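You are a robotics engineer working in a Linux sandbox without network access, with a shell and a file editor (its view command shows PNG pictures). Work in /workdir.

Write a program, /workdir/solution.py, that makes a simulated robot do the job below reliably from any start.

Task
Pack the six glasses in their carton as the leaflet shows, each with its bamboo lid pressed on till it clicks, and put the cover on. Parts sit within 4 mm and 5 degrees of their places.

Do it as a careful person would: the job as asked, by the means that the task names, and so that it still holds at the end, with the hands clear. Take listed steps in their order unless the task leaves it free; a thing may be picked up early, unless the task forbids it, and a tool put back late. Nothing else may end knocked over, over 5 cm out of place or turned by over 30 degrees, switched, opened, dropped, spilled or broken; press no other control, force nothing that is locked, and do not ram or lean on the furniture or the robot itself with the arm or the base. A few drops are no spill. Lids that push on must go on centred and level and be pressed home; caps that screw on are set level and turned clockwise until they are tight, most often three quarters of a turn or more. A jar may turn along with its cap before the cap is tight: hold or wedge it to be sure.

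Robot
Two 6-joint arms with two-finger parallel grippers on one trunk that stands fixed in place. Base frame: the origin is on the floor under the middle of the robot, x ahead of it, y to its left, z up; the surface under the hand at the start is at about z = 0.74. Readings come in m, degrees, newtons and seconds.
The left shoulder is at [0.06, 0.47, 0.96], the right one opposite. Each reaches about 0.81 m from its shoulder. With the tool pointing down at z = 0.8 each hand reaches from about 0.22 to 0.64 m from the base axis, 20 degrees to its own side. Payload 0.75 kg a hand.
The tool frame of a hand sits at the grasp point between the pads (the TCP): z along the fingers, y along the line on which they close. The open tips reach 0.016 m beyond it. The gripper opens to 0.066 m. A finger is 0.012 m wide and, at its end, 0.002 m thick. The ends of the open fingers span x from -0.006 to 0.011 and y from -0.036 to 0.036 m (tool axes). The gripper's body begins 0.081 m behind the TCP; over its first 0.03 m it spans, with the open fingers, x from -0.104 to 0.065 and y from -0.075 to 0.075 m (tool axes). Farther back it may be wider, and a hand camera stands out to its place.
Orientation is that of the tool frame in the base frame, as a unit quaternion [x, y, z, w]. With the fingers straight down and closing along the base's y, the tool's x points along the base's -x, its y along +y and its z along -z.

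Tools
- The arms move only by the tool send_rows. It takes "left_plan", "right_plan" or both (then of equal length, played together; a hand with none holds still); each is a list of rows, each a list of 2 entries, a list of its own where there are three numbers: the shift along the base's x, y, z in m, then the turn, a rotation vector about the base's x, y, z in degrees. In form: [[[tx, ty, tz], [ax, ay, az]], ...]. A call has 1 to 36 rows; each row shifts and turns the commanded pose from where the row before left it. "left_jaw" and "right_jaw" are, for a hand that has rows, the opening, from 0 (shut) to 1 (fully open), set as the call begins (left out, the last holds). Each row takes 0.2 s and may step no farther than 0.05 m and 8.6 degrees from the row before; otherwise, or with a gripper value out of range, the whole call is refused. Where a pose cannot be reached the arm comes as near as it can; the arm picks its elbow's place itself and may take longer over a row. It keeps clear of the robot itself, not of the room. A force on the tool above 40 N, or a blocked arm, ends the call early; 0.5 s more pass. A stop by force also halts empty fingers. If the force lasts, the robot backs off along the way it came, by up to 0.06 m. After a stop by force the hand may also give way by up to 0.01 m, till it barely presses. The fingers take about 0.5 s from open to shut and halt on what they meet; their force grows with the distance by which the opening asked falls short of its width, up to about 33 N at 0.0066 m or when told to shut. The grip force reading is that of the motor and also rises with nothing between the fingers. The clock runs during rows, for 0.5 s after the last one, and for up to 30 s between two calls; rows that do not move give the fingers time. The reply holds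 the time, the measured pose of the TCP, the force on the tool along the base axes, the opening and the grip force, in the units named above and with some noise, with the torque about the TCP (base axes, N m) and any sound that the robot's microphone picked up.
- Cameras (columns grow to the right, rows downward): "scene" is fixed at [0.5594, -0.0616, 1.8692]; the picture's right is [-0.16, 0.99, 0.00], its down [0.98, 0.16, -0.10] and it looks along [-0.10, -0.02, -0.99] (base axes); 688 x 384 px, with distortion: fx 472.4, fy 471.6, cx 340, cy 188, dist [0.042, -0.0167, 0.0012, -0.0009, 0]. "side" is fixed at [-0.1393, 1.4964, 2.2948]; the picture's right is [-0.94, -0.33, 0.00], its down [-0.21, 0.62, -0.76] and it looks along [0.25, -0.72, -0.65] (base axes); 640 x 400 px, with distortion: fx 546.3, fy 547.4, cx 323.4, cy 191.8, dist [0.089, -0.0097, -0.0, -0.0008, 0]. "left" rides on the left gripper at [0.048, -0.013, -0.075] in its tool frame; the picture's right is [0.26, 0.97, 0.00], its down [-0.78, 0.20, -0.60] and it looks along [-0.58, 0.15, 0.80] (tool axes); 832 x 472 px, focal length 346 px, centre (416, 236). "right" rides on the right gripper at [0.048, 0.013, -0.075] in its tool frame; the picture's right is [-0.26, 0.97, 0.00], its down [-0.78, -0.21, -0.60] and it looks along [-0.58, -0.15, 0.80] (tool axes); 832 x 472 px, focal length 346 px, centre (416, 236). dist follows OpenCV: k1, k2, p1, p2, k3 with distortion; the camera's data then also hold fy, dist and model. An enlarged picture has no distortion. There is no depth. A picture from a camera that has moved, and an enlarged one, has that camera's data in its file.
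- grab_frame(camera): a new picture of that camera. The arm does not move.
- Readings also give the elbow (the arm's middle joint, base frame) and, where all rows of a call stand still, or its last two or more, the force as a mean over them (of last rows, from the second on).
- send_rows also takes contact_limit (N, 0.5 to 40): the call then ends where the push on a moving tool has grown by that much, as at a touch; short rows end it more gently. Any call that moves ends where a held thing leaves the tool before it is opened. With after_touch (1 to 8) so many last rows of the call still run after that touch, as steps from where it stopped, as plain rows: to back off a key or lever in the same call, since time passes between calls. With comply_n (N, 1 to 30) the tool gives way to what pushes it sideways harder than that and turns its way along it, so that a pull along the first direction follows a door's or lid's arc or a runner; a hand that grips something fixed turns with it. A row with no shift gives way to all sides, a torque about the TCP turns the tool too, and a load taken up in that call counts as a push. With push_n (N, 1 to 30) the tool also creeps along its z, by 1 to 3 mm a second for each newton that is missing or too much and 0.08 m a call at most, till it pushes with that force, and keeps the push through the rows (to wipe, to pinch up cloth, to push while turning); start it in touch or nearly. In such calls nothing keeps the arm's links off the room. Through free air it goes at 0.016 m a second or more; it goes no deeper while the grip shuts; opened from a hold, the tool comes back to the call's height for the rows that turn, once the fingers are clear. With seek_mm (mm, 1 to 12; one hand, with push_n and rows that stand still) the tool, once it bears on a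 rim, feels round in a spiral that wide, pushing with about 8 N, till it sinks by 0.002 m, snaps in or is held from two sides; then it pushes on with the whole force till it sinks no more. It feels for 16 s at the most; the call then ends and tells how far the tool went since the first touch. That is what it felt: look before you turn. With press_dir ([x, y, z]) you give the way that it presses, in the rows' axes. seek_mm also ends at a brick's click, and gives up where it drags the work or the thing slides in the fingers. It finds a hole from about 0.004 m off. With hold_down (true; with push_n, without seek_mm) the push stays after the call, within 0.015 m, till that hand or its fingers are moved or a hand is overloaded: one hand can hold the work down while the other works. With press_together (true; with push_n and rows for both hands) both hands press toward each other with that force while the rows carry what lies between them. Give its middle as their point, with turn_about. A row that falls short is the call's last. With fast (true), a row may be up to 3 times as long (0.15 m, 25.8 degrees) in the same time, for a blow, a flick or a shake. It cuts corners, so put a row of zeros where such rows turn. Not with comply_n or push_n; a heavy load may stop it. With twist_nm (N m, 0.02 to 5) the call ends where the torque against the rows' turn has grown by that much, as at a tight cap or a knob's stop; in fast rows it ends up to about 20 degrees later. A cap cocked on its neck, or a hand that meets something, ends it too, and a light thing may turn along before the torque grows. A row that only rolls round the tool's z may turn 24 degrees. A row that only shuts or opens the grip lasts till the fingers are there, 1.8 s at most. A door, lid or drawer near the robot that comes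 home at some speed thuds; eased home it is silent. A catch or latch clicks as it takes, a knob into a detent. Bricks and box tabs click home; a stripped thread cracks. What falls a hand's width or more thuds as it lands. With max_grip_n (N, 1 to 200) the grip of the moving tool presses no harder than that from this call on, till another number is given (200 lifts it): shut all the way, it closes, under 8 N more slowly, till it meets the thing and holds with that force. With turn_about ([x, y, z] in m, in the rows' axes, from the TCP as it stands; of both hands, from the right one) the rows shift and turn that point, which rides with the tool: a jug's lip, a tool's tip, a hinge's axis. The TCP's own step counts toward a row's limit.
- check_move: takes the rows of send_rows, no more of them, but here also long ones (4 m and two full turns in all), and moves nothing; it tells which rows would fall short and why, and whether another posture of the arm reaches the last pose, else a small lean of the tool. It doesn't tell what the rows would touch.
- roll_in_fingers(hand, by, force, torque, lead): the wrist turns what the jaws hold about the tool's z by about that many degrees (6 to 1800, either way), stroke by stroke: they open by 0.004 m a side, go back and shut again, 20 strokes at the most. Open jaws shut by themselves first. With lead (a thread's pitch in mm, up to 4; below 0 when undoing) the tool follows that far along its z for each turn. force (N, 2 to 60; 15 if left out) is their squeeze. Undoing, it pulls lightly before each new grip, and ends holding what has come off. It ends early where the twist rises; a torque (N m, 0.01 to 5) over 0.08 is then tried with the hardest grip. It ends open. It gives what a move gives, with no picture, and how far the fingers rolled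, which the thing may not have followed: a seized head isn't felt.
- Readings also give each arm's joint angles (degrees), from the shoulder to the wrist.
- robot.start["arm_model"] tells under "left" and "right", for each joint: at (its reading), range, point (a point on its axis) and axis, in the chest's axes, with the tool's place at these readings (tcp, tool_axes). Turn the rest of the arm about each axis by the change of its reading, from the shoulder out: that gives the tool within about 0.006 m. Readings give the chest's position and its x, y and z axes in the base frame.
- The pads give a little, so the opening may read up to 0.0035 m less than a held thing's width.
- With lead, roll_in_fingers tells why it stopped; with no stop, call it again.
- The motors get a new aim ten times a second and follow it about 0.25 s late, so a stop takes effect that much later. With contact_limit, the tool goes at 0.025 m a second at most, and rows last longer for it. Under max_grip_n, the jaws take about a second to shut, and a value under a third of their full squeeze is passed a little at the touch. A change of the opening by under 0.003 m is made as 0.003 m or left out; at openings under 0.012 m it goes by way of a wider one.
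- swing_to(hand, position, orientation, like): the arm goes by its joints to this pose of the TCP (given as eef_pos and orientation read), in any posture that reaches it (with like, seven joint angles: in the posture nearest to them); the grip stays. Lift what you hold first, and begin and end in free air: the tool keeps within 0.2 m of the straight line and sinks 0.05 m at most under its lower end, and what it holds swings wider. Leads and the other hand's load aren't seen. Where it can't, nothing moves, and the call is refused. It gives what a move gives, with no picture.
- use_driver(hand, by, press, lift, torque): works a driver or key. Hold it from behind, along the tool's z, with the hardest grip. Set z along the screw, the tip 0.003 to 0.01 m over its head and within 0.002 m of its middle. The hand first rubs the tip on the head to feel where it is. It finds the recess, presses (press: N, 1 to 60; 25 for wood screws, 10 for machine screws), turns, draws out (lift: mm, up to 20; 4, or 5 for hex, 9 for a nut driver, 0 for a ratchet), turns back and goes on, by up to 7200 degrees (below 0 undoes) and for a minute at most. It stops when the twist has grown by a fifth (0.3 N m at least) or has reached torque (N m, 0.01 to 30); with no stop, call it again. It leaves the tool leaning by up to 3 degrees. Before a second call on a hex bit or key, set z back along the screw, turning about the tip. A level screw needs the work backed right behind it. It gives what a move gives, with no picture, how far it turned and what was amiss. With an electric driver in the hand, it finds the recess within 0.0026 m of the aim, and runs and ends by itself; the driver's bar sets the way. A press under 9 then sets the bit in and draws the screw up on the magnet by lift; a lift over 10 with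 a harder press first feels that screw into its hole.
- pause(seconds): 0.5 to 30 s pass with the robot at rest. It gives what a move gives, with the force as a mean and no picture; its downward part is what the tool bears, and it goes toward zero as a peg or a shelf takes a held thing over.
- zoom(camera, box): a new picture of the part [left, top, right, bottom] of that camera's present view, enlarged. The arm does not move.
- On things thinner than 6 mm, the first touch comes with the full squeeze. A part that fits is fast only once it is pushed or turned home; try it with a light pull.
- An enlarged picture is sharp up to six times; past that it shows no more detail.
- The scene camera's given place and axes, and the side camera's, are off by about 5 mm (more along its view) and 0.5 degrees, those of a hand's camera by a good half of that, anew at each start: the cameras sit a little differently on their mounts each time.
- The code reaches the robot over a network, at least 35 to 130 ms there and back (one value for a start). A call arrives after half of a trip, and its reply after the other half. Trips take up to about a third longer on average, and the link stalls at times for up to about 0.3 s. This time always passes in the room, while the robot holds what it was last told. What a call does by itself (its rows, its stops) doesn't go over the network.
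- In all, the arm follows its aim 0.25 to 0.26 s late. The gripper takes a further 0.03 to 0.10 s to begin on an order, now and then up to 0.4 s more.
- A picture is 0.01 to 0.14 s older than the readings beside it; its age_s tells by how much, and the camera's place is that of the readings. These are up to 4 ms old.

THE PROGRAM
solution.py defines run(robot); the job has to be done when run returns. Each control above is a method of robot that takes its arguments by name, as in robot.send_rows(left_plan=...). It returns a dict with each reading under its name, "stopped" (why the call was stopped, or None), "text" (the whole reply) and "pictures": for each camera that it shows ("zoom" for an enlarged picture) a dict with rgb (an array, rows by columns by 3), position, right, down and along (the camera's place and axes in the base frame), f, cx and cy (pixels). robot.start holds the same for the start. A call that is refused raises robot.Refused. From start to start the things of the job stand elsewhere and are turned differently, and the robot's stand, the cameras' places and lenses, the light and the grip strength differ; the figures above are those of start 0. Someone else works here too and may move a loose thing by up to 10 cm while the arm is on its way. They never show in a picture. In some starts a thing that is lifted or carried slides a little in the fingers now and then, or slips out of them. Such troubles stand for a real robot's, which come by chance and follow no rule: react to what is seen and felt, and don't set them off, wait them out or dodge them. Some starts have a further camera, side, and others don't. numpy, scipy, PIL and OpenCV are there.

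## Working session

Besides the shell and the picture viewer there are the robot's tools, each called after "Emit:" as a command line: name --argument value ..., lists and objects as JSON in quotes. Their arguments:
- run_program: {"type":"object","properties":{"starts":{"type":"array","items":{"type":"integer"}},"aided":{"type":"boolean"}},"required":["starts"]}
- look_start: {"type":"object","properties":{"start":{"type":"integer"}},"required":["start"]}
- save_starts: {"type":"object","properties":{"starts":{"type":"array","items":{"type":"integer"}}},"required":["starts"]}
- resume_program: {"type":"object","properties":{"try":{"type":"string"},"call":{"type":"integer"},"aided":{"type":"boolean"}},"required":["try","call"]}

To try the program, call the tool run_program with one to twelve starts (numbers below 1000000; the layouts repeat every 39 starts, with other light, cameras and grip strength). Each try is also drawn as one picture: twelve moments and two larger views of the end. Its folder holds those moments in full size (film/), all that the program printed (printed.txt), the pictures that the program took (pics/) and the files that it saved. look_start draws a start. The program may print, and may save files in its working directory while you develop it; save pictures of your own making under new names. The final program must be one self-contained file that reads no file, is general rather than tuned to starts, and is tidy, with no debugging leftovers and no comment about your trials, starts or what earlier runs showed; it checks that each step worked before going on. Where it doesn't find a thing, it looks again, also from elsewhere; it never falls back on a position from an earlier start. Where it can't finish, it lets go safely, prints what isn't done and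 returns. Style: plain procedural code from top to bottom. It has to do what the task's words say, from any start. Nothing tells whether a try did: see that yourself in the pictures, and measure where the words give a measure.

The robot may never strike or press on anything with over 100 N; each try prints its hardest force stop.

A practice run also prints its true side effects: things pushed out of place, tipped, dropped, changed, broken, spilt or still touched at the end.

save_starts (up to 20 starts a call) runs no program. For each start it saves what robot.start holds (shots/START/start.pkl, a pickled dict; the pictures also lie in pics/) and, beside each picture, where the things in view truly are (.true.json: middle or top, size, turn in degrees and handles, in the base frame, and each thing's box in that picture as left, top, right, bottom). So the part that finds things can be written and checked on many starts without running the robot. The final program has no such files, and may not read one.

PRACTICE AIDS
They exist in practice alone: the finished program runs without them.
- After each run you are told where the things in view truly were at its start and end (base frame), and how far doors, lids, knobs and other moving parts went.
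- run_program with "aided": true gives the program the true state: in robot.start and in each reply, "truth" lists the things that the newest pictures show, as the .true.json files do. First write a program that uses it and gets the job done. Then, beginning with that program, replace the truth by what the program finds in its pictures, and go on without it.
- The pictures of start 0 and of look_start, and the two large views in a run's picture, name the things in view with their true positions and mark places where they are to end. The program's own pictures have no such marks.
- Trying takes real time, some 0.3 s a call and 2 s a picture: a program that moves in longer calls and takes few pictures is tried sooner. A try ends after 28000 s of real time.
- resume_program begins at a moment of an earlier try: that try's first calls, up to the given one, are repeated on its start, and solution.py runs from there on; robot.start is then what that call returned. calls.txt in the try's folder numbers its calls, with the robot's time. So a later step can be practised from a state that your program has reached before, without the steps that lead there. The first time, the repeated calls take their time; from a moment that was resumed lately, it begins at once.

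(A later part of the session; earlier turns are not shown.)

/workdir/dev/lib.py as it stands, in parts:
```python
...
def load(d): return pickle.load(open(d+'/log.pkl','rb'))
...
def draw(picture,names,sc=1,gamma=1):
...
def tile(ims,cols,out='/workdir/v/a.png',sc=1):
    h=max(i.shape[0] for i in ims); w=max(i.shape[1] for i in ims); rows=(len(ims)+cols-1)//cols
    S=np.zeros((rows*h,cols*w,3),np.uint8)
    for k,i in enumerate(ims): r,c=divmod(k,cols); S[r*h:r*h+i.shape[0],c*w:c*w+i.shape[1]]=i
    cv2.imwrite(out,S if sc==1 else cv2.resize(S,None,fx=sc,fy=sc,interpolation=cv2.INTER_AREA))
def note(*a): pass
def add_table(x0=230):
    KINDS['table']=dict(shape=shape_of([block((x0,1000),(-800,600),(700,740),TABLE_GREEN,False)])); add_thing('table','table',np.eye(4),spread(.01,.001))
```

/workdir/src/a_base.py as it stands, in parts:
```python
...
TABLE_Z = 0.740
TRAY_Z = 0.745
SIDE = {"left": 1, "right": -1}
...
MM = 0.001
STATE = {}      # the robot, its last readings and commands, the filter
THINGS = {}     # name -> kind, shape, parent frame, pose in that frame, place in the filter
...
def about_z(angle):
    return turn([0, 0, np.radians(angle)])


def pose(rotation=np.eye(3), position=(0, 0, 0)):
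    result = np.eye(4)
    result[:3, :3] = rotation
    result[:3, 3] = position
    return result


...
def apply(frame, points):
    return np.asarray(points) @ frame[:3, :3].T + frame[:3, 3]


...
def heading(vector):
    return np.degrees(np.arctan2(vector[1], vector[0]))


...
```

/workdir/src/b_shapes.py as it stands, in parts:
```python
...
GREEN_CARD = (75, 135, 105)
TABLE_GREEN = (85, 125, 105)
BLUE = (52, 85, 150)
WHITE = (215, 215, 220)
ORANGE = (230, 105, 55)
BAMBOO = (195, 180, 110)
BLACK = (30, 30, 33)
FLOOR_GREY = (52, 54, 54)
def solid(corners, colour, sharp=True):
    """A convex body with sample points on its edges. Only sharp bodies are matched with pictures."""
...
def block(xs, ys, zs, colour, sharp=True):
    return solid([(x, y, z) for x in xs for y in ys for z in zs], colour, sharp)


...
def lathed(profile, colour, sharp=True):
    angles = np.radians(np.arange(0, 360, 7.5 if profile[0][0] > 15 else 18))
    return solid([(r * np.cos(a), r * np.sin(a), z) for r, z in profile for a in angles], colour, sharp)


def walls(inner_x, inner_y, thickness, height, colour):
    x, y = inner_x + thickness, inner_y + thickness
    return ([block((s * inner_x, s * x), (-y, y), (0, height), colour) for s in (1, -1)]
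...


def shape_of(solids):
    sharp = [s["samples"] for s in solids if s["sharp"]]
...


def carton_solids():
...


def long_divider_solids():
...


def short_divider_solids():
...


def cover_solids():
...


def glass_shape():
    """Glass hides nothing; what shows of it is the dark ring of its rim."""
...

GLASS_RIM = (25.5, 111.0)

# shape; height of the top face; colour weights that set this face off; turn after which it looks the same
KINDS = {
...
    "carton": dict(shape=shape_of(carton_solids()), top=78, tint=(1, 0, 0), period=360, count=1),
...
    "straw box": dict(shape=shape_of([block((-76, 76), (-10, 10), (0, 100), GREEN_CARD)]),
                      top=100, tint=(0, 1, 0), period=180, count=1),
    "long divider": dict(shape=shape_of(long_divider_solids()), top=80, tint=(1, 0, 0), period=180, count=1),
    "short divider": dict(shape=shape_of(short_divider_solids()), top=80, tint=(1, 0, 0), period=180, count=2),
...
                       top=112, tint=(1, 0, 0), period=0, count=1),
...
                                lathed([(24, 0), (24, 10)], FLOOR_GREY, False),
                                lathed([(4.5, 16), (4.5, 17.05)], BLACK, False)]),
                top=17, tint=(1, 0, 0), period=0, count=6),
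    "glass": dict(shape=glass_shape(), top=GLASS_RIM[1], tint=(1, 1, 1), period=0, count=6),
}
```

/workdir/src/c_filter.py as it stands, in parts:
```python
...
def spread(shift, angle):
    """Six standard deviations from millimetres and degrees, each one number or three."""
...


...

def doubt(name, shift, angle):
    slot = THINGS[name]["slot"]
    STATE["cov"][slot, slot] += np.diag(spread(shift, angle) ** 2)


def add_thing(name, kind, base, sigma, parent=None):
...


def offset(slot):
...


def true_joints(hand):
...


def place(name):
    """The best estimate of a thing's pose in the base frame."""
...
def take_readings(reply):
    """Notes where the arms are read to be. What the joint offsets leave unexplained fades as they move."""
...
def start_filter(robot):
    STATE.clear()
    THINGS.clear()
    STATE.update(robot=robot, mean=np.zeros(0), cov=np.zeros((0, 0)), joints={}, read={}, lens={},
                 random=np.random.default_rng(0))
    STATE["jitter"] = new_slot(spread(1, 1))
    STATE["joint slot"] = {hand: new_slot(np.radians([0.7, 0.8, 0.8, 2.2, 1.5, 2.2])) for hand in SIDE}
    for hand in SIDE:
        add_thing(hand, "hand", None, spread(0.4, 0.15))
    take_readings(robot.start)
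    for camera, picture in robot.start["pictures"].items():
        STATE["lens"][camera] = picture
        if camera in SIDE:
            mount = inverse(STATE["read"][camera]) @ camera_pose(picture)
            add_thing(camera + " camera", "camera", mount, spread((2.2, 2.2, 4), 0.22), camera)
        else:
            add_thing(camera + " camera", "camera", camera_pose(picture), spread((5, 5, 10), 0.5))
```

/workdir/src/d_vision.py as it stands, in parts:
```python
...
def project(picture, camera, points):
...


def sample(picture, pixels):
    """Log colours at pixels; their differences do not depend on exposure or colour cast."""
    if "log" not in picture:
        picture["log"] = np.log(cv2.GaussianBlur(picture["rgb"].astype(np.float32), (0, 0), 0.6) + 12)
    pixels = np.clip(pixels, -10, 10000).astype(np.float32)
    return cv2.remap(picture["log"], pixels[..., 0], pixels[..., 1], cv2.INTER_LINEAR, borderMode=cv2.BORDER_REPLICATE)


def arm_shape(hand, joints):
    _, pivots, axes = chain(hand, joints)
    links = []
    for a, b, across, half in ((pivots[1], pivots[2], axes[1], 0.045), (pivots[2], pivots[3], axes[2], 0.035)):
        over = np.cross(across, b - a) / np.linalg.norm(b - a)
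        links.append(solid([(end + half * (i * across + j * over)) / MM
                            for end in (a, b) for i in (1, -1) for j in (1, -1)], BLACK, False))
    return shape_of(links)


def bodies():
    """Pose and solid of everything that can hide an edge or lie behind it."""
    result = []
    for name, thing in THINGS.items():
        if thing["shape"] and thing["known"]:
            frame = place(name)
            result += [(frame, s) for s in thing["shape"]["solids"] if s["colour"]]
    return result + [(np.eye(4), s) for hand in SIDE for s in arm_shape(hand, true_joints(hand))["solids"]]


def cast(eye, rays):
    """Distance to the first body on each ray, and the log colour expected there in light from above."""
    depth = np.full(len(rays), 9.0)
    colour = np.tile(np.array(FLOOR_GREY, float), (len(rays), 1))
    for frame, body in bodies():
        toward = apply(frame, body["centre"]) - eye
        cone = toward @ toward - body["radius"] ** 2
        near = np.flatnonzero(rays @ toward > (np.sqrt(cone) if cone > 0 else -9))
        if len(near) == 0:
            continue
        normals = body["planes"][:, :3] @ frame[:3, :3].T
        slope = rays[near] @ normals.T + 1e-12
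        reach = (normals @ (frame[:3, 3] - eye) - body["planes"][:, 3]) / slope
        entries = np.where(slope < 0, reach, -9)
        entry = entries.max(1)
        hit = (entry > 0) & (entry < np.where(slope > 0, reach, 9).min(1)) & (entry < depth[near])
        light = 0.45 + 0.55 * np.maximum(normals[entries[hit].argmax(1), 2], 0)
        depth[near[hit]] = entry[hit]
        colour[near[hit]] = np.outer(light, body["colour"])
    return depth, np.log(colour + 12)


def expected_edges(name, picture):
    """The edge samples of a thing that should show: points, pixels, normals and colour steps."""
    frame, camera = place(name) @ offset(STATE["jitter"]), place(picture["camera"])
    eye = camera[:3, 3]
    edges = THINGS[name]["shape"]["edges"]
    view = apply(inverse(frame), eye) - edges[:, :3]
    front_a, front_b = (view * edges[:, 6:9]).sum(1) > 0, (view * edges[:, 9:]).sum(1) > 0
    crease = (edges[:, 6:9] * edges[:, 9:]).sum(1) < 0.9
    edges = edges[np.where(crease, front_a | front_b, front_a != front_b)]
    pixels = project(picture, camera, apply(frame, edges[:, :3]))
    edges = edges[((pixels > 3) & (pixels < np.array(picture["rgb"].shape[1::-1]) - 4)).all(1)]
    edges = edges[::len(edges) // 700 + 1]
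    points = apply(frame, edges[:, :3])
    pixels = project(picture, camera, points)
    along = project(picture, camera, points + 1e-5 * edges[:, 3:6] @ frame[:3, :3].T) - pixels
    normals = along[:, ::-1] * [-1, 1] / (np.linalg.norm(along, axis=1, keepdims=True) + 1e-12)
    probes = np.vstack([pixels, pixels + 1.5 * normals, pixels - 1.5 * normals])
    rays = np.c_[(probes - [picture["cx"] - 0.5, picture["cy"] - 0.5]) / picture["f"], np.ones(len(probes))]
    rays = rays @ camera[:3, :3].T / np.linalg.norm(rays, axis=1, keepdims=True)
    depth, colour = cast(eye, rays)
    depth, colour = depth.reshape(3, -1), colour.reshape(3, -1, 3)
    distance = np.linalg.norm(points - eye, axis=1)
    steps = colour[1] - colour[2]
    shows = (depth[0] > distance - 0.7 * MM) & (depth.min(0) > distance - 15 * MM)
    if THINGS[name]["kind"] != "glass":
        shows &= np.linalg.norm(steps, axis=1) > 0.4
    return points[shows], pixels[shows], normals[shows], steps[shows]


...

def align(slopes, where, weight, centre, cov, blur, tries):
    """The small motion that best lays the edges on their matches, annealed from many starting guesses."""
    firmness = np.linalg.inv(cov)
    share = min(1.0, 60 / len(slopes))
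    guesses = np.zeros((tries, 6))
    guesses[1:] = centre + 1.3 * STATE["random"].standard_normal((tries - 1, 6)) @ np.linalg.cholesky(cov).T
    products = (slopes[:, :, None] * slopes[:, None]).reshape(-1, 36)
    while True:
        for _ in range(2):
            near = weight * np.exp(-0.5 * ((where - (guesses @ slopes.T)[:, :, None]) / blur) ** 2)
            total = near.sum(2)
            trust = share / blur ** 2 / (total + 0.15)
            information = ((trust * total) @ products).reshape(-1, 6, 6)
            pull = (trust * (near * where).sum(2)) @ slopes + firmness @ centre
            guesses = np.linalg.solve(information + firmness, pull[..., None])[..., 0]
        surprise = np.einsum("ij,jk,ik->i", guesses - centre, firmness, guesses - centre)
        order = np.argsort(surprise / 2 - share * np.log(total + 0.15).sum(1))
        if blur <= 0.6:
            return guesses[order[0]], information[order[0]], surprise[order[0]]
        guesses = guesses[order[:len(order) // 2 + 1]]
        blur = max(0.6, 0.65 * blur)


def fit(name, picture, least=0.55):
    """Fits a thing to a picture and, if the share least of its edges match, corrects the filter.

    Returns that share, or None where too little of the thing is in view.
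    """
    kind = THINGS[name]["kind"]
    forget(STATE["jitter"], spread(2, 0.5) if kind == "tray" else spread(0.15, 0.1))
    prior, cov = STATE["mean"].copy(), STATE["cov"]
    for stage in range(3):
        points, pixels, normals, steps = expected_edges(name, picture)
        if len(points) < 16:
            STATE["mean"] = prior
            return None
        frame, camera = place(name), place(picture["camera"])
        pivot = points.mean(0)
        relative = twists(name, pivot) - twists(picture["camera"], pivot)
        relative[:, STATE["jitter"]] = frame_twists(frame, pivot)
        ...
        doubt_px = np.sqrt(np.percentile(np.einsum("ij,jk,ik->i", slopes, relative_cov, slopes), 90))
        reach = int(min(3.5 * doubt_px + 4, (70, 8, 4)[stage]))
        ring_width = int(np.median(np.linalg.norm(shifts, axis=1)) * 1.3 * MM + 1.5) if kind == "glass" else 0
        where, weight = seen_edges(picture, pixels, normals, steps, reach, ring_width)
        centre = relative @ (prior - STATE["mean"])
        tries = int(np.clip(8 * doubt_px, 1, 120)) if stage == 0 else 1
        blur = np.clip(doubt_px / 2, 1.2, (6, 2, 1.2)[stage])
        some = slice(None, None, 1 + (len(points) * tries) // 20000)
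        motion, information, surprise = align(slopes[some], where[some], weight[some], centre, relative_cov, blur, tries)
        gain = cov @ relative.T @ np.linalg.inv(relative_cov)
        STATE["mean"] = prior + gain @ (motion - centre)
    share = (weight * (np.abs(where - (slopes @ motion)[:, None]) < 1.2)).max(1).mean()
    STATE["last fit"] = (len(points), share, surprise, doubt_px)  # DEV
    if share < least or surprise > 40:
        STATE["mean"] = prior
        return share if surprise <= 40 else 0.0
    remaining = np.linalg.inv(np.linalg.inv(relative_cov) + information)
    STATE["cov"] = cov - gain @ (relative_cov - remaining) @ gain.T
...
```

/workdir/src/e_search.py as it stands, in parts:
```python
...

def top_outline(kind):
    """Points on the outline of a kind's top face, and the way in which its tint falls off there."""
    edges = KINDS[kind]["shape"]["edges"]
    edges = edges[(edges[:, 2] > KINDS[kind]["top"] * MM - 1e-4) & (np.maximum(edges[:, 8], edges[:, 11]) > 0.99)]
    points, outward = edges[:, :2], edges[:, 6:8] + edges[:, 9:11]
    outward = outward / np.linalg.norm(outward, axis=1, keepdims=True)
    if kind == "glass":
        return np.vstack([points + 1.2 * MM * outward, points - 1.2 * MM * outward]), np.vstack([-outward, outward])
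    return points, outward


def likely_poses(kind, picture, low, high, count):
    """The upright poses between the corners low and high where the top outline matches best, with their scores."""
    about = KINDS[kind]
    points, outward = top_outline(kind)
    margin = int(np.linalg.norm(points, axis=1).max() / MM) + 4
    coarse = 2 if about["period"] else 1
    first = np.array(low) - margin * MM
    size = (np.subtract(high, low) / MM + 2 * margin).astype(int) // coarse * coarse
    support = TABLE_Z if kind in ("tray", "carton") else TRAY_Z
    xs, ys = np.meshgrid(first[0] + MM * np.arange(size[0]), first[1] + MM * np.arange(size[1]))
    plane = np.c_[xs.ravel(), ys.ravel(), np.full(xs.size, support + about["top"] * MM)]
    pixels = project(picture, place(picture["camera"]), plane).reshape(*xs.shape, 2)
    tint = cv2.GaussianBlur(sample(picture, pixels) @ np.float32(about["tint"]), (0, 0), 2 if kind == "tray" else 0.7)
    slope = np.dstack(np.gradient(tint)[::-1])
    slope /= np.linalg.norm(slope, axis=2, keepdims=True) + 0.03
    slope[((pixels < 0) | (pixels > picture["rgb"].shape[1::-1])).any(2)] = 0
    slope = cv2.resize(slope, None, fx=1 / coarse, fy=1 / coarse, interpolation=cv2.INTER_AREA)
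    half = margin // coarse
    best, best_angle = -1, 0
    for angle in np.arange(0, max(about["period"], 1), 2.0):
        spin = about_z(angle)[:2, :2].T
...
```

View /workdir/v/a.png

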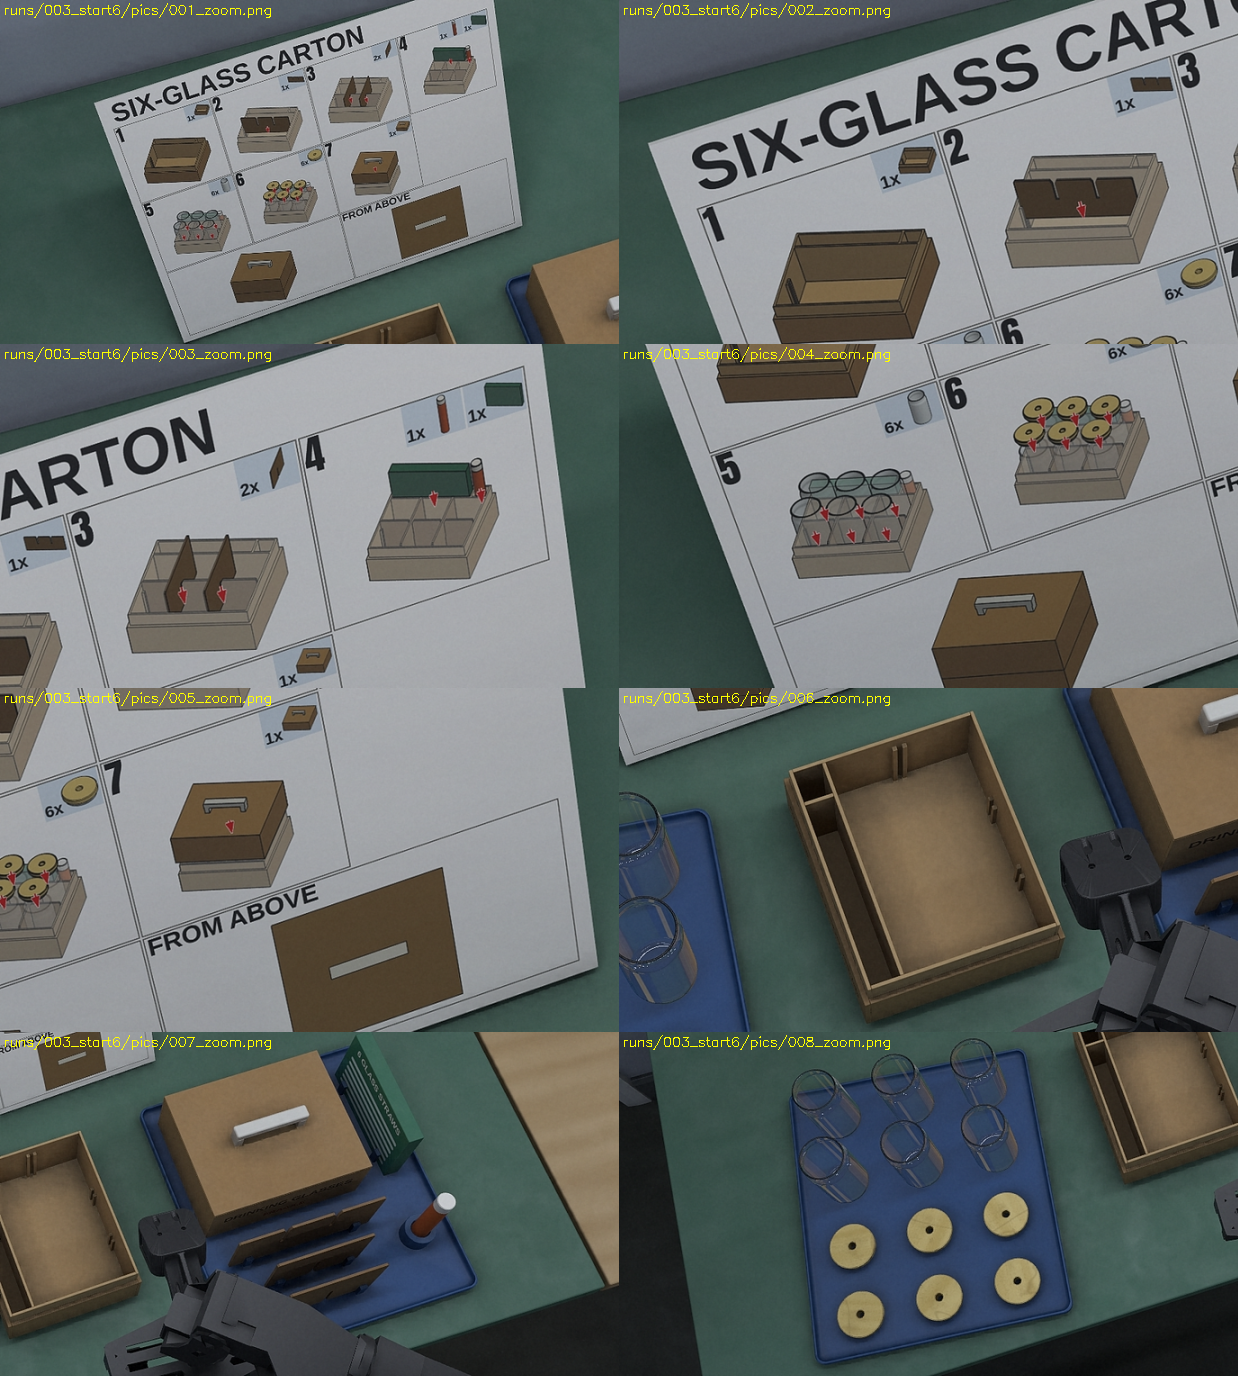

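```bash
cd /workdir; df -h . | tail -1; du -sh runs; python3 - <<'E'
s=open('src/b_shapes.py').read()
s=s.replace('''GLASS_RIM = (25.5, 111.0)
''','''def room_shape(table_edge):
    """The table from its near edge on, and the beam that carries the arms."""
    return shape_of([block((table_edge, 1100), (-900, 900), (700, 740), TABLE_GREEN, False),
                     block((-80, 185), (-600, 600), (760, 835), FLOOR_GREY, False)])


GLASS_RIM = (25.5, 111.0)
''')
a=s.index('KINDS = {')
s=s[:a]+'''KINDS = {
    "tray": dict(shape=shape_of(walls(171, 151, 4, 15, BLUE) + [block((-173, 173), (-153, 153), (0, 5), BLUE, False)]),
                 top=15, tint=(0, -1, 1), period=180, count=2),
    "leaflet": dict(shape=shape_of([solid([(x, y + d, z) for x in (-210, 210) for y, z in ((-74, 0), (74, 257))
                                           for d in (0, 3)], WHITE)]),
                    top=0, tint=(1, 0, 0), period=360, count=1),
    "carton": dict(shape=shape_of(carton_solids()), top=78, tint=(1, 0, 0), period=360, count=1),
    "cover": dict(shape=shape_of(cover_solids()), top=76, tint=(1, 0, 0), period=180, count=1),
    "long divider": dict(shape=shape_of(long_divider_solids()), top=80, tint=(1, 0, 0), period=180, count=1),
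    "short divider": dict(shape=shape_of(short_divider_solids()), top=80, tint=(1, 0, 0), period=180, count=2),
    "straw box": dict(shape=shape_of([block((-76, 76), (-10, 10), (0, 100), GREEN_CARD)]),
                      top=100, tint=(0, 1, 0), period=180, count=1),
    "brush tube": dict(shape=shape_of([lathed([(10.25, 0), (10.25, 100)], ORANGE),
                                       lathed([(10.6, 98), (10.6, 111.5), (10.1, 112)], WHITE)]),
                       top=112, tint=(1, 0, 0), period=0, count=1),
    "lid": dict(shape=shape_of([lathed([(27.5, 9), (27.5, 16.6), (27.1, 17)], BAMBOO),
                                lathed([(24, 0), (24, 10)], FLOOR_GREY, False),
                                lathed([(4.5, 16), (4.5, 17.05)], BLACK, False)]),
                top=17, tint=(1, 0, 0), period=0, count=6),
    "glass": dict(shape=glass_shape(), top=GLASS_RIM[1], tint=(1, 1, 1), period=0, count=6),
}


def names_of(kind):
    count = KINDS[kind]["count"]
    return [kind] if count == 1 else [f"{kind} {number + 1}" for number in range(count)]


'''
open('src/b_shapes.py','w').write(s)

s=open('src/c_filter.py').read()
s=s.replace('''def doubt(name, shift, angle):
    slot = THINGS[name]["slot"]
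    STATE["cov"][slot, slot] += np.diag(spread(shift, angle) ** 2)
''','''def doubt(name, shift):
    """Allows that a thing has moved by about so many millimetres, in the ways that it is free to."""
    thing = THINGS[name]
    STATE["cov"][thing["slot"], thing["slot"]] += np.diag((shift * freedom(thing["kind"], thing["parent"])) ** 2)


def freedom(kind, parent):
    """How far a thing moves in each way for a millimetre of shift; what stands on the table stays upright."""
    spin = 0.7 if KINDS[kind]["period"] else 0.001
    return spread(1, (0.7, 0.7, spin)) if parent else spread((1, 1, 0.01), (0.005, 0.005, spin))
''')
s=s.replace('''    take_readings(robot.start)
''','''    take_readings(robot.start)
    add_thing("room", "room", np.eye(4), spread(0.01, 0.001))
    THINGS["room"]["shape"] = room_shape(200)
    for kind in KINDS:
        for name in names_of(kind):
            add_thing(name, kind, np.eye(4), spread(1, 1))
            THINGS[name]["known"] = False
''')
s+='''def saved_filter():
    return STATE["mean"].copy(), STATE["cov"].copy()


def restore_filter(saved):
    STATE["mean"], STATE["cov"] = saved[0].copy(), saved[1].copy()


'''
open('src/c_filter.py','w').write(s)

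s=open('src/d_vision.py').read()
s=s.replace('''def bodies():
    """Pose and solid of everything that can hide an edge or lie behind it."""
    result = []
    for name, thing in THINGS.items():
        if thing["shape"] and thing["known"]:
            frame = place(name)
            result += [(frame, s) for s in thing["shape"]["solids"] if s["colour"]]
    return result + [(np.eye(4), s) for hand in SIDE for s in arm_shape(hand, true_joints(hand))["solids"]]
''','''def bodies(ignore=()):
    """Pose and solid of every part of every known thing and of the arms."""
    result = []
    for name, thing in THINGS.items():
        if thing["shape"] and thing["known"] and name not in ignore:
            frame = place(name)
            result += [(frame, s) for s in thing["shape"]["solids"]]
            if name in SIDE:
                result += [(np.eye(4), s) for s in arm_shape(name, tuple(true_joints(name).round()))["solids"]]
    return result
''')
s=s.replace('''def arm_shape(''','''@lru_cache(maxsize=64)
def arm_shape(''')
s=s.replace('''        if len(near) == 0:
''','''        if len(near) == 0 or body["colour"] is None:
''')
s=s.replace('''def fit(name, picture, least=0.55):
    """Fits a thing to a picture and, if the share least of its edges match, corrects the filter.

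    Returns that share, or None where too little of the thing is in view.
    """''','''def fit(name, picture, least=0.55, near=False):
    """Fits a thing to a picture and, if the share least of its edges match, corrects the filter.

    Returns that share, or None where too little of the thing is in view. With near, the edges are
    only sought close to where they are expected.
    """''')
s=s.replace('''spread(2, 0.5) if kind == "tray" else''','''spread(2, 0.5) if kind in ("tray", "leaflet") else''')
s=s.replace("for stage in range(3):","for stage in (1 if near else 0, 1, 2):")
s+='''def follow(name, picture, least=0.55, shift=4):
    """Like fit, but takes the thing as shifted where that explains the picture clearly better."""
    before = saved_filter()
    share = fit(name, picture, least)
    if share is not None and share < 0.9:
        at_rest = saved_filter()
        restore_filter(before)
        doubt(name, shift)
        shifted = fit(name, picture, max(least, share + 0.08))
        if shifted and shifted >= max(least, share + 0.08):
            trace("   shifted", name, "%.2f" % share)  # DEV
            return shifted
        restore_filter(at_rest)
    return share


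'''
open('src/d_vision.py','w').write(s)

s=open('src/e_search.py').read()
a=s.index('def top_outline'); b=s.index('def likely_poses')
s=s[:a]+'''def top_outline(kind):
    """Points on a kind's outline at the height of its top face, and the way in which its tint falls off there."""
    edges = KINDS[kind]["shape"]["edges"]
    edges = edges[(np.abs(edges[:, 2] - KINDS[kind]["top"] * MM) < 1e-4) & (np.abs(edges[:, 5]) < 0.01)]
    points, outward = edges[:, :2], edges[:, 6:8] + edges[:, 9:11]
    outward = outward / np.linalg.norm(outward, axis=1, keepdims=True)
    if kind == "glass":
        return np.vstack([points + 1.2 * MM * outward, points - 1.2 * MM * outward]), np.vstack([-outward, outward])
    outer = ((points * outward).sum(1) > 0) | (kind not in ("tray", "leaflet"))
    return points[outer], outward[outer]


'''+s[b:]
s=s.replace('''TABLE_Z if kind in ("tray", "carton") else''','''TABLE_Z if kind in ("tray", "leaflet", "carton") else''')
s=s.replace('''(0, 0), 2 if kind == "tray" else 0.7)''','''(0, 0), max(0.7, margin / 120))''')
s+='''def footprint(name, frame=None):
    """The outline of a thing on the table, in millimetres."""
    corners = apply(place(name) if frame is None else frame, THINGS[name]["shape"]["corners"])
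    return cv2.convexHull((corners[:, :2] / MM).astype(np.float32))


def depth_in(name, point):
    """How far a point lies inside a thing's outline; negative outside."""
    return cv2.pointPolygonTest(footprint(name), (point[0] / MM, point[1] / MM), True) * MM


def standing(name, frame):
    """The frame set upright on the tray or the table under it."""
    on_tray = THINGS[name]["kind"] != "tray" and any(
        THINGS[tray]["known"] and depth_in(tray, frame[:2, 3]) > 0 for tray in names_of("tray"))
    return pose(about_z(heading(frame[:3, 0])), [*frame[:2, 3], TRAY_Z if on_tray else TABLE_Z])


def try_at(name, frame, picture):
    """Takes a thing as found if it fits the picture at this pose, where nothing else stands."""
    kind, outline = THINGS[name]["kind"], footprint(name, frame)
    for other, thing in THINGS.items():
        if (thing["kind"] in KINDS and thing["known"] and thing["parent"] is None
                and (thing["kind"] == "tray") == (kind == "tray")
                and cv2.intersectConvexConvex(outline, footprint(other))[0] > 0.2 * cv2.contourArea(outline)):
            return 0
    add_thing(name, kind, standing(name, frame), 30 * freedom(kind, None))
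    share = fit(name, picture, 0.45, near=True) or 0
    THINGS[name]["known"] = share >= 0.45
    return share


def search(picture, low, high):
    """Looks between the corners low and high for the things whose place is not known."""
    for kind in KINDS:
        missing = [name for name in names_of(kind) if not THINGS[name]["known"]]
        ranked, before = [], saved_filter()
        for score, frame in likely_poses(kind, picture, low, high, 16) if missing else []:
            if score > 0.35 and (len(ranked) < len(missing) + 3 or ranked[len(missing) - 1][0] < score + 1):
                ranked = sorted(ranked + [(score + try_at(missing[0], frame, picture), frame, score)], key=lambda r: -r[0])
                THINGS[missing[0]]["known"] = False
                restore_filter(before)
        trace(kind, *["%.2f+%.2f" % (r[2], r[0] - r[2]) for r in ranked[:len(missing) + 2]]) if missing else None  # DEV
        for merit, frame, _ in ranked:
            if missing and merit > 1.15 and try_at(missing[0], frame, picture) >= 0.45:
                missing.pop(0)


'''
open('src/e_search.py','w').write(s)
s=open('dev/lib.py').read()
s=s[:s.index('def add_table')]+'''def trace(*a): print(*a)
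'''
open('dev/lib.py','w').write(s)
E
cat > dev/c1.py <<'E'
from lib import *
ims=[]
for d in sys.argv[1:]:
    st,L=load(d); start_filter(types.SimpleNamespace(start=st))
    e=[e for e in L if e[0]=='pic'][0]; p=e[1]; take_readings(e[2])
    t=time.time(); search(p,(0.2,-0.65),(0.9,0.6)); print(time.time()-t,[n for n in THINGS if not THINGS[n]['known']])
    im=draw(p,[n for n in THINGS if THINGS[n]['known'] and THINGS[n]['kind'] in KINDS])
    for b in THINGS['room']['shape']['solids'][1:]:
        for u in project(p,place('scene camera'),b['samples'][:,:3]): cv2.circle(im,tuple(u.astype(int)),1,(255,255,0),-1)
    ims.append(im if im.shape[0]<im.shape[1] else np.rot90(im,-1))
tile(ims,1,sc=0.8)
E
cd dev; python3 c1.py ../runs/011_start0 ../runs/011_start7
```

```text
/dev/vda        252G  2.9G   79G   4% /
1.2G	runs
tray 0.67+0.81 0.54+0.88 0.36+0.42
leaflet 0.85+0.20 0.85+0.09 0.85+0.08
carton 0.65+0.98 0.42+0.58 0.41+0.58
cover 0.85+0.98 0.58+0.63 0.61+0.54
long divider 0.83+0.93 0.70+0.00 0.70+0.00
short divider 0.84+0.89 0.86+0.86 0.83+0.42 0.82+0.00
straw box 0.58+0.95 0.72+0.58 0.60+0.39
brush tube 0.89+0.77 0.62+0.32 0.57+0.31
lid 0.91+1.00 0.91+0.96 0.91+0.95 0.91+0.94 0.90+0.94 0.90+0.92 0.74+0.77 0.64+0.71
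glass 0.91+1.00 0.89+1.00 0.89+0.98 0.89+0.97 0.86+1.00 0.88+0.96 0.37+0.16
24.601991891860962 ['leaflet']
tray 0.63+0.81 0.59+0.84
leaflet 0.89+0.98 0.91+0.34 0.91+0.29
carton 0.66+0.95 0.52+0.56 0.44+0.56
cover 0.88+0.99 0.64+0.74 0.55+0.00
long divider 0.89+0.89 0.76+0.00 0.74+0.00
short divider 0.89+0.95 0.88+0.94 0.88+0.00 0.87+0.00
straw box 0.78+0.92 0.66+0.50 0.64+0.45
brush tube 0.90+0.81 0.58+0.32 0.58+0.16
lid 0.91+0.94 0.90+0.93 0.90+0.91 0.90+0.91 0.90+0.91 0.91+0.89 0.63+0.92 0.70+0.79
glass 0.89+0.99 0.88+0.99 0.88+0.96 0.87+0.93 0.84+0.92 0.79+0.90 0.36+0.33
22.636343717575073 []
```

View /workdir/v/a.png

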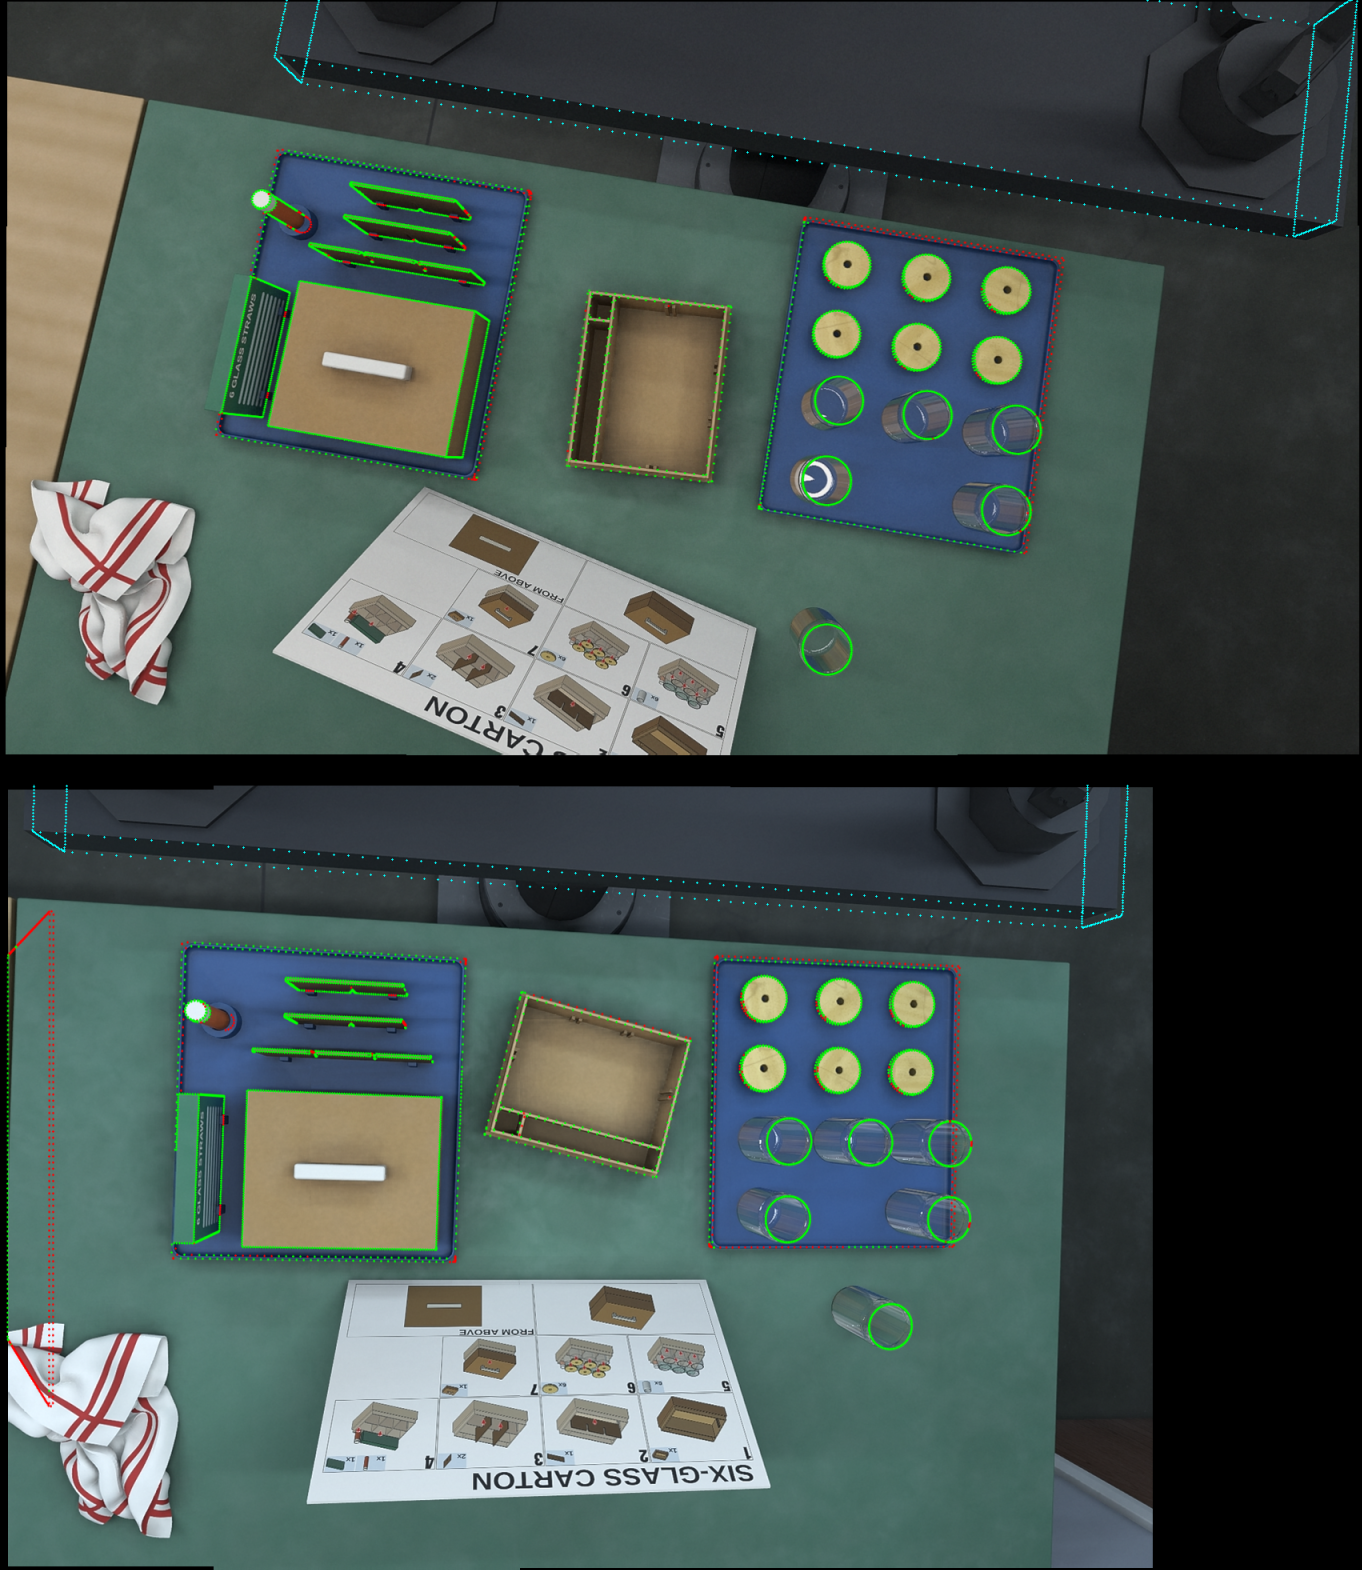

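```bash
cd /workdir; rm -rf runs/006_start* runs/009* runs/012* runs/013*; python3 - <<'E'
s=open('src/b_shapes.py').read()
a=s.index('    "lid": dict'); b=s.index('    "glass": dict'); c=s.index('}\n\n\ndef names_of')
s=s[:a]+s[b:c]+s[a:b].replace("tint=(1, 0, 0)","tint=(1, 0, -1)")+s[c:]
s=s.replace('''

def names_of''','''SCENERY = ("tray", "leaflet")      # these are only roughly modelled, and never moved


def names_of''')
open('src/b_shapes.py','w').write(s)

s=open('src/d_vision.py').read()
s=s.replace("def align(slopes, where, weight, centre, cov, blur, tries):","def align(slopes, where, weight, centre, cov, blur, tries, worth):")
s=s.replace("min(1.0, 60 / len(slopes))","min(1.0, worth / len(slopes))")
s=s.replace('''spread(2, 0.5) if kind in ("tray", "leaflet") else spread(0.15, 0.1)''','spread(0.15, 0.1)')
s=s.replace('''align(slopes[some], where[some], weight[some], centre, relative_cov, blur, tries)''','''align(slopes[some], where[some], weight[some], centre, relative_cov,
                                              blur, tries, 1 if kind in SCENERY else 60)''')
open('src/d_vision.py','w').write(s)

s=open('src/e_search.py').read()
s=s.replace('''    outer = ((points * outward).sum(1) > 0) | (kind not in ("tray", "leaflet"))
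    return points[outer], outward[outer]
''','''    if kind in SCENERY:
        outer = (points * outward).sum(1) > 0
        points, outward = points[outer], outward[outer]
    if kind == "leaflet":      # its foot is a line that must not run on beyond its ends
        return np.vstack([points, points * [0.5, 1] + np.sign(points) * [0.21, 0]]), np.vstack([2 * outward, -2 * outward])
    return points, outward
''')
s=s.replace('''coarse = 2 if about["period"] else 1''','''coarse = 4 if kind in SCENERY else 2 if about["period"] else 1''')
s=s.replace('''TABLE_Z if kind in ("tray", "leaflet", "carton") else''','''TABLE_Z if kind in (*SCENERY, "carton") else''')
s=s.replace('''max(0.7, margin / 120))''','''2 if kind in SCENERY else 0.7)''')
open('src/e_search.py','w').write(s)
E
cd dev; python3 c1.py ../runs/011_start0 ../runs/011_start7 | grep -v -e divider -e cover
```

```text
tray 0.64+0.80 0.51+0.75
leaflet 0.67+0.45 0.71+0.33 0.67+0.23
carton 0.54+0.98 0.49+0.58 0.42+0.60
straw box 0.60+0.96 0.72+0.58 0.60+0.39
brush tube 0.89+0.78 0.61+0.31 0.56+0.32
glass 0.92+1.00 0.91+1.00 0.90+1.00 0.88+1.00 0.89+0.97 0.88+0.96 0.40+0.16
lid 0.85+1.00 0.84+0.96 0.85+0.95 0.83+0.95 0.83+0.92 0.83+0.91 0.42+0.00 0.42+0.00
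18.076573371887207 ['leaflet']
tray 0.58+0.83 0.57+0.77
leaflet 0.71+0.26 0.63+0.28 0.63+0.26
carton 0.71+0.95 0.45+0.57 0.44+0.56
straw box 0.82+0.92 0.63+0.49 0.61+0.48
brush tube 0.90+0.81 0.58+0.33 0.61+0.24
glass 0.87+1.00 0.88+0.99 0.87+0.96 0.85+0.97 0.83+0.93 0.81+0.90 0.36+0.37 0.36+0.22
lid 0.85+0.95 0.84+0.90 0.81+0.92 0.81+0.92 0.83+0.90 0.83+0.89 0.41+0.18 0.46+0.00
21.28299593925476 ['leaflet']
```

```bash
cd /workdir/dev; cat > c3.py <<'E'
from lib import *
ims=[]
for d in sys.argv[1:]:
    st,L=load(d); start_filter(types.SimpleNamespace(start=st))
    e=[e for e in L if e[0]=='pic'][0]; p=e[1]; take_readings(e[2])
    t=time.time(); R=likely_poses('leaflet',p,(0.2,-0.65),(0.9,0.6),4); print(time.time()-t,[(round(s,2),P[:2,3],heading(P[:3,0])) for s,P in R])
    add_thing('leaflet','leaflet',R[0][1],spread((10,10,1),(1,.1,2)))
    im=draw(p,['leaflet']); print(fit('leaflet',p,0),STATE['last fit'],offset(THINGS['leaflet']['slot']))
    im2=draw(p,['leaflet'])
    ims+=[i if i.shape[0]<i.shape[1] else np.rot90(i,-1) for i in(im,im2)]
tile(ims,2,sc=0.45)
E
python3 c3.py ../runs/011_start0 ../runs/011_start7
```

```text
2.3033485412597656 [(np.float32(0.71), array([ 0.731, -0.284]), np.float64(-102.00000000000003)), (np.float32(0.67), array([ 0.755, -0.184]), np.float64(-104.0)), (np.float32(0.67), array([ 0.803, -0.384]), np.float64(76.0)), (np.float32(0.64), array([0.234, 0.268]), np.float64(-87.99999999999999))]
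0.29865371111985617 (361, np.float64(0.29865371111985617), np.float64(0.28859934312730096), np.float64(23.199931394502695)) [[ 1.     0.013  0.    -0.002]
 [-0.013  1.     0.004  0.001]
 [ 0.    -0.004  1.     0.   ]
 [ 0.     0.     0.     1.   ]]
2.435906410217285 [(np.float32(0.69), array([ 0.435, -0.58 ]), np.float64(0.0)), (np.float32(0.69), array([0.238, 0.204]), np.float64(-90.00000000000001)), (np.float32(0.64), array([ 0.454, -0.096]), np.float64(0.0)), (np.float32(0.64), array([ 0.815, -0.12 ]), np.float64(92.0))]
0.17309681518047476 (402, np.float64(0.17309681518047476), np.float64(0.017429371901914695), np.float64(27.256256327892828)) [[ 1.    -0.004  0.     0.   ]
 [ 0.004  1.    -0.    -0.   ]
 [-0.     0.     1.     0.   ]
 [ 0.     0.     0.     1.   ]]
```

View /workdir/v/a.png

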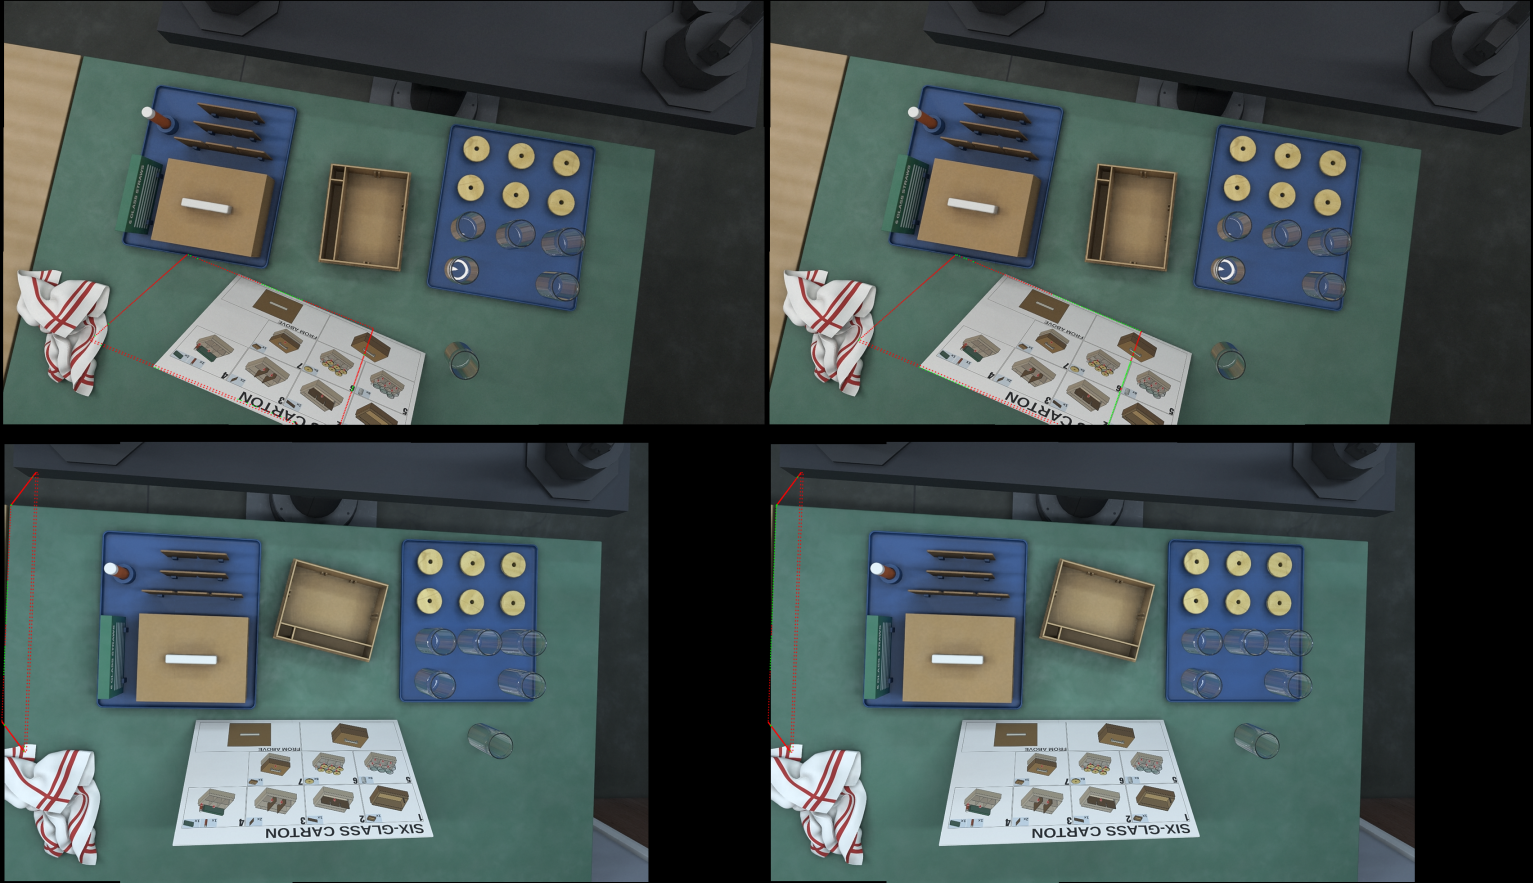

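```bash
cd /workdir; python3 - <<'E'
s=open('src/e_search.py').read()
a=s.index('''    if kind in SCENERY:
        outer'''); b=s.index('def likely_poses')
s=s[:a]+'''    outer = ((points * outward).sum(1) > 0) | (kind != "tray")
    return points[outer], outward[outer]


'''+s[b:]
s=s.replace('''4 if kind in SCENERY else 2 if''','''4 if kind == "tray" else 2 if''').replace('''TABLE_Z if kind in (*SCENERY, "carton") else''','''TABLE_Z if kind in ("tray", "carton") else''').replace('''2 if kind in SCENERY else 0.7)''','''2 if kind == "tray" else 0.7)''')
s=s.replace('''def footprint(''','''def leaflet_poses(picture):
    """Poses of the leaflet with a corner of its foot at a corner of the largest white patch."""
    rgb, camera = picture["rgb"], place(picture["camera"])
    table = np.median(rgb[rgb[:, :, 1] > 1.15 * rgb[:, :, 0]], axis=0)
    white = ((rgb[:, :, 0] > 1.4 * table[0]) & (rgb[:, :, 2] > 1.25 * table[2])).astype(np.uint8)
    result = []
    for patch in sorted(cv2.findContours(white, cv2.RETR_EXTERNAL, cv2.CHAIN_APPROX_SIMPLE)[0], key=cv2.contourArea)[-2:]:
        rays = rays_through(picture, camera, cv2.approxPolyDP(cv2.convexHull(patch), 5, True)[:, 0])
        corners = camera[:3, 3] + rays * (TABLE_Z - camera[2, 3]) / rays[:, 2:]
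        for a, b in zip(np.roll(corners, -1, 0), corners):
            if 0.15 < np.linalg.norm(b - a) < 0.46:
                result += [(0.7, pose(about_z(heading(b - a)), corner) @ pose(position=(x, 0.074, 0)))
                           for corner, x in ((a, 0.21), (b, -0.21))]
    return result


def footprint(''')
s=s.replace('''        ranked, before = [], saved_filter()
        for score, frame in likely_poses(kind, picture, low, high, 16) if missing else []:
''','''        if not missing:
            continue
        ranked, before = [], saved_filter()
        for score, frame in leaflet_poses(picture) if kind == "leaflet" else likely_poses(kind, picture, low, high, 16):
''').replace(" if missing else None  # DEV","  # DEV")
s=s.replace("near=True) or 0","near=kind != \"leaflet\") or 0")
open('src/e_search.py','w').write(s)
s=open('src/d_vision.py').read()
s=s.replace('''def sample(''','''def rays_through(picture, camera, pixels):
    rays = np.c_[(pixels - [picture["cx"] - 0.5, picture["cy"] - 0.5]) / picture["f"], np.ones(len(pixels))]
    return rays @ camera[:3, :3].T / np.linalg.norm(rays, axis=1, keepdims=True)


def sample(''')
s=s.replace('''    rays = np.c_[(probes - [picture["cx"] - 0.5, picture["cy"] - 0.5]) / picture["f"], np.ones(len(probes))]
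    rays = rays @ camera[:3, :3].T / np.linalg.norm(rays, axis=1, keepdims=True)
    depth, colour = cast(eye, rays)
''','''    depth, colour = cast(eye, rays_through(picture, camera, probes))
''')
open('src/d_vision.py','w').write(s)
E
cd dev; python3 c1.py ../runs/011_start0 ../runs/011_start7 | grep -e leaflet -e '\['
```

```text
leaflet 0.70+0.58 0.70+0.58 0.70+0.53
16.696709632873535 []
leaflet 0.70+0.65 0.70+0.64 0.70+0.34
15.45445728302002 []
```

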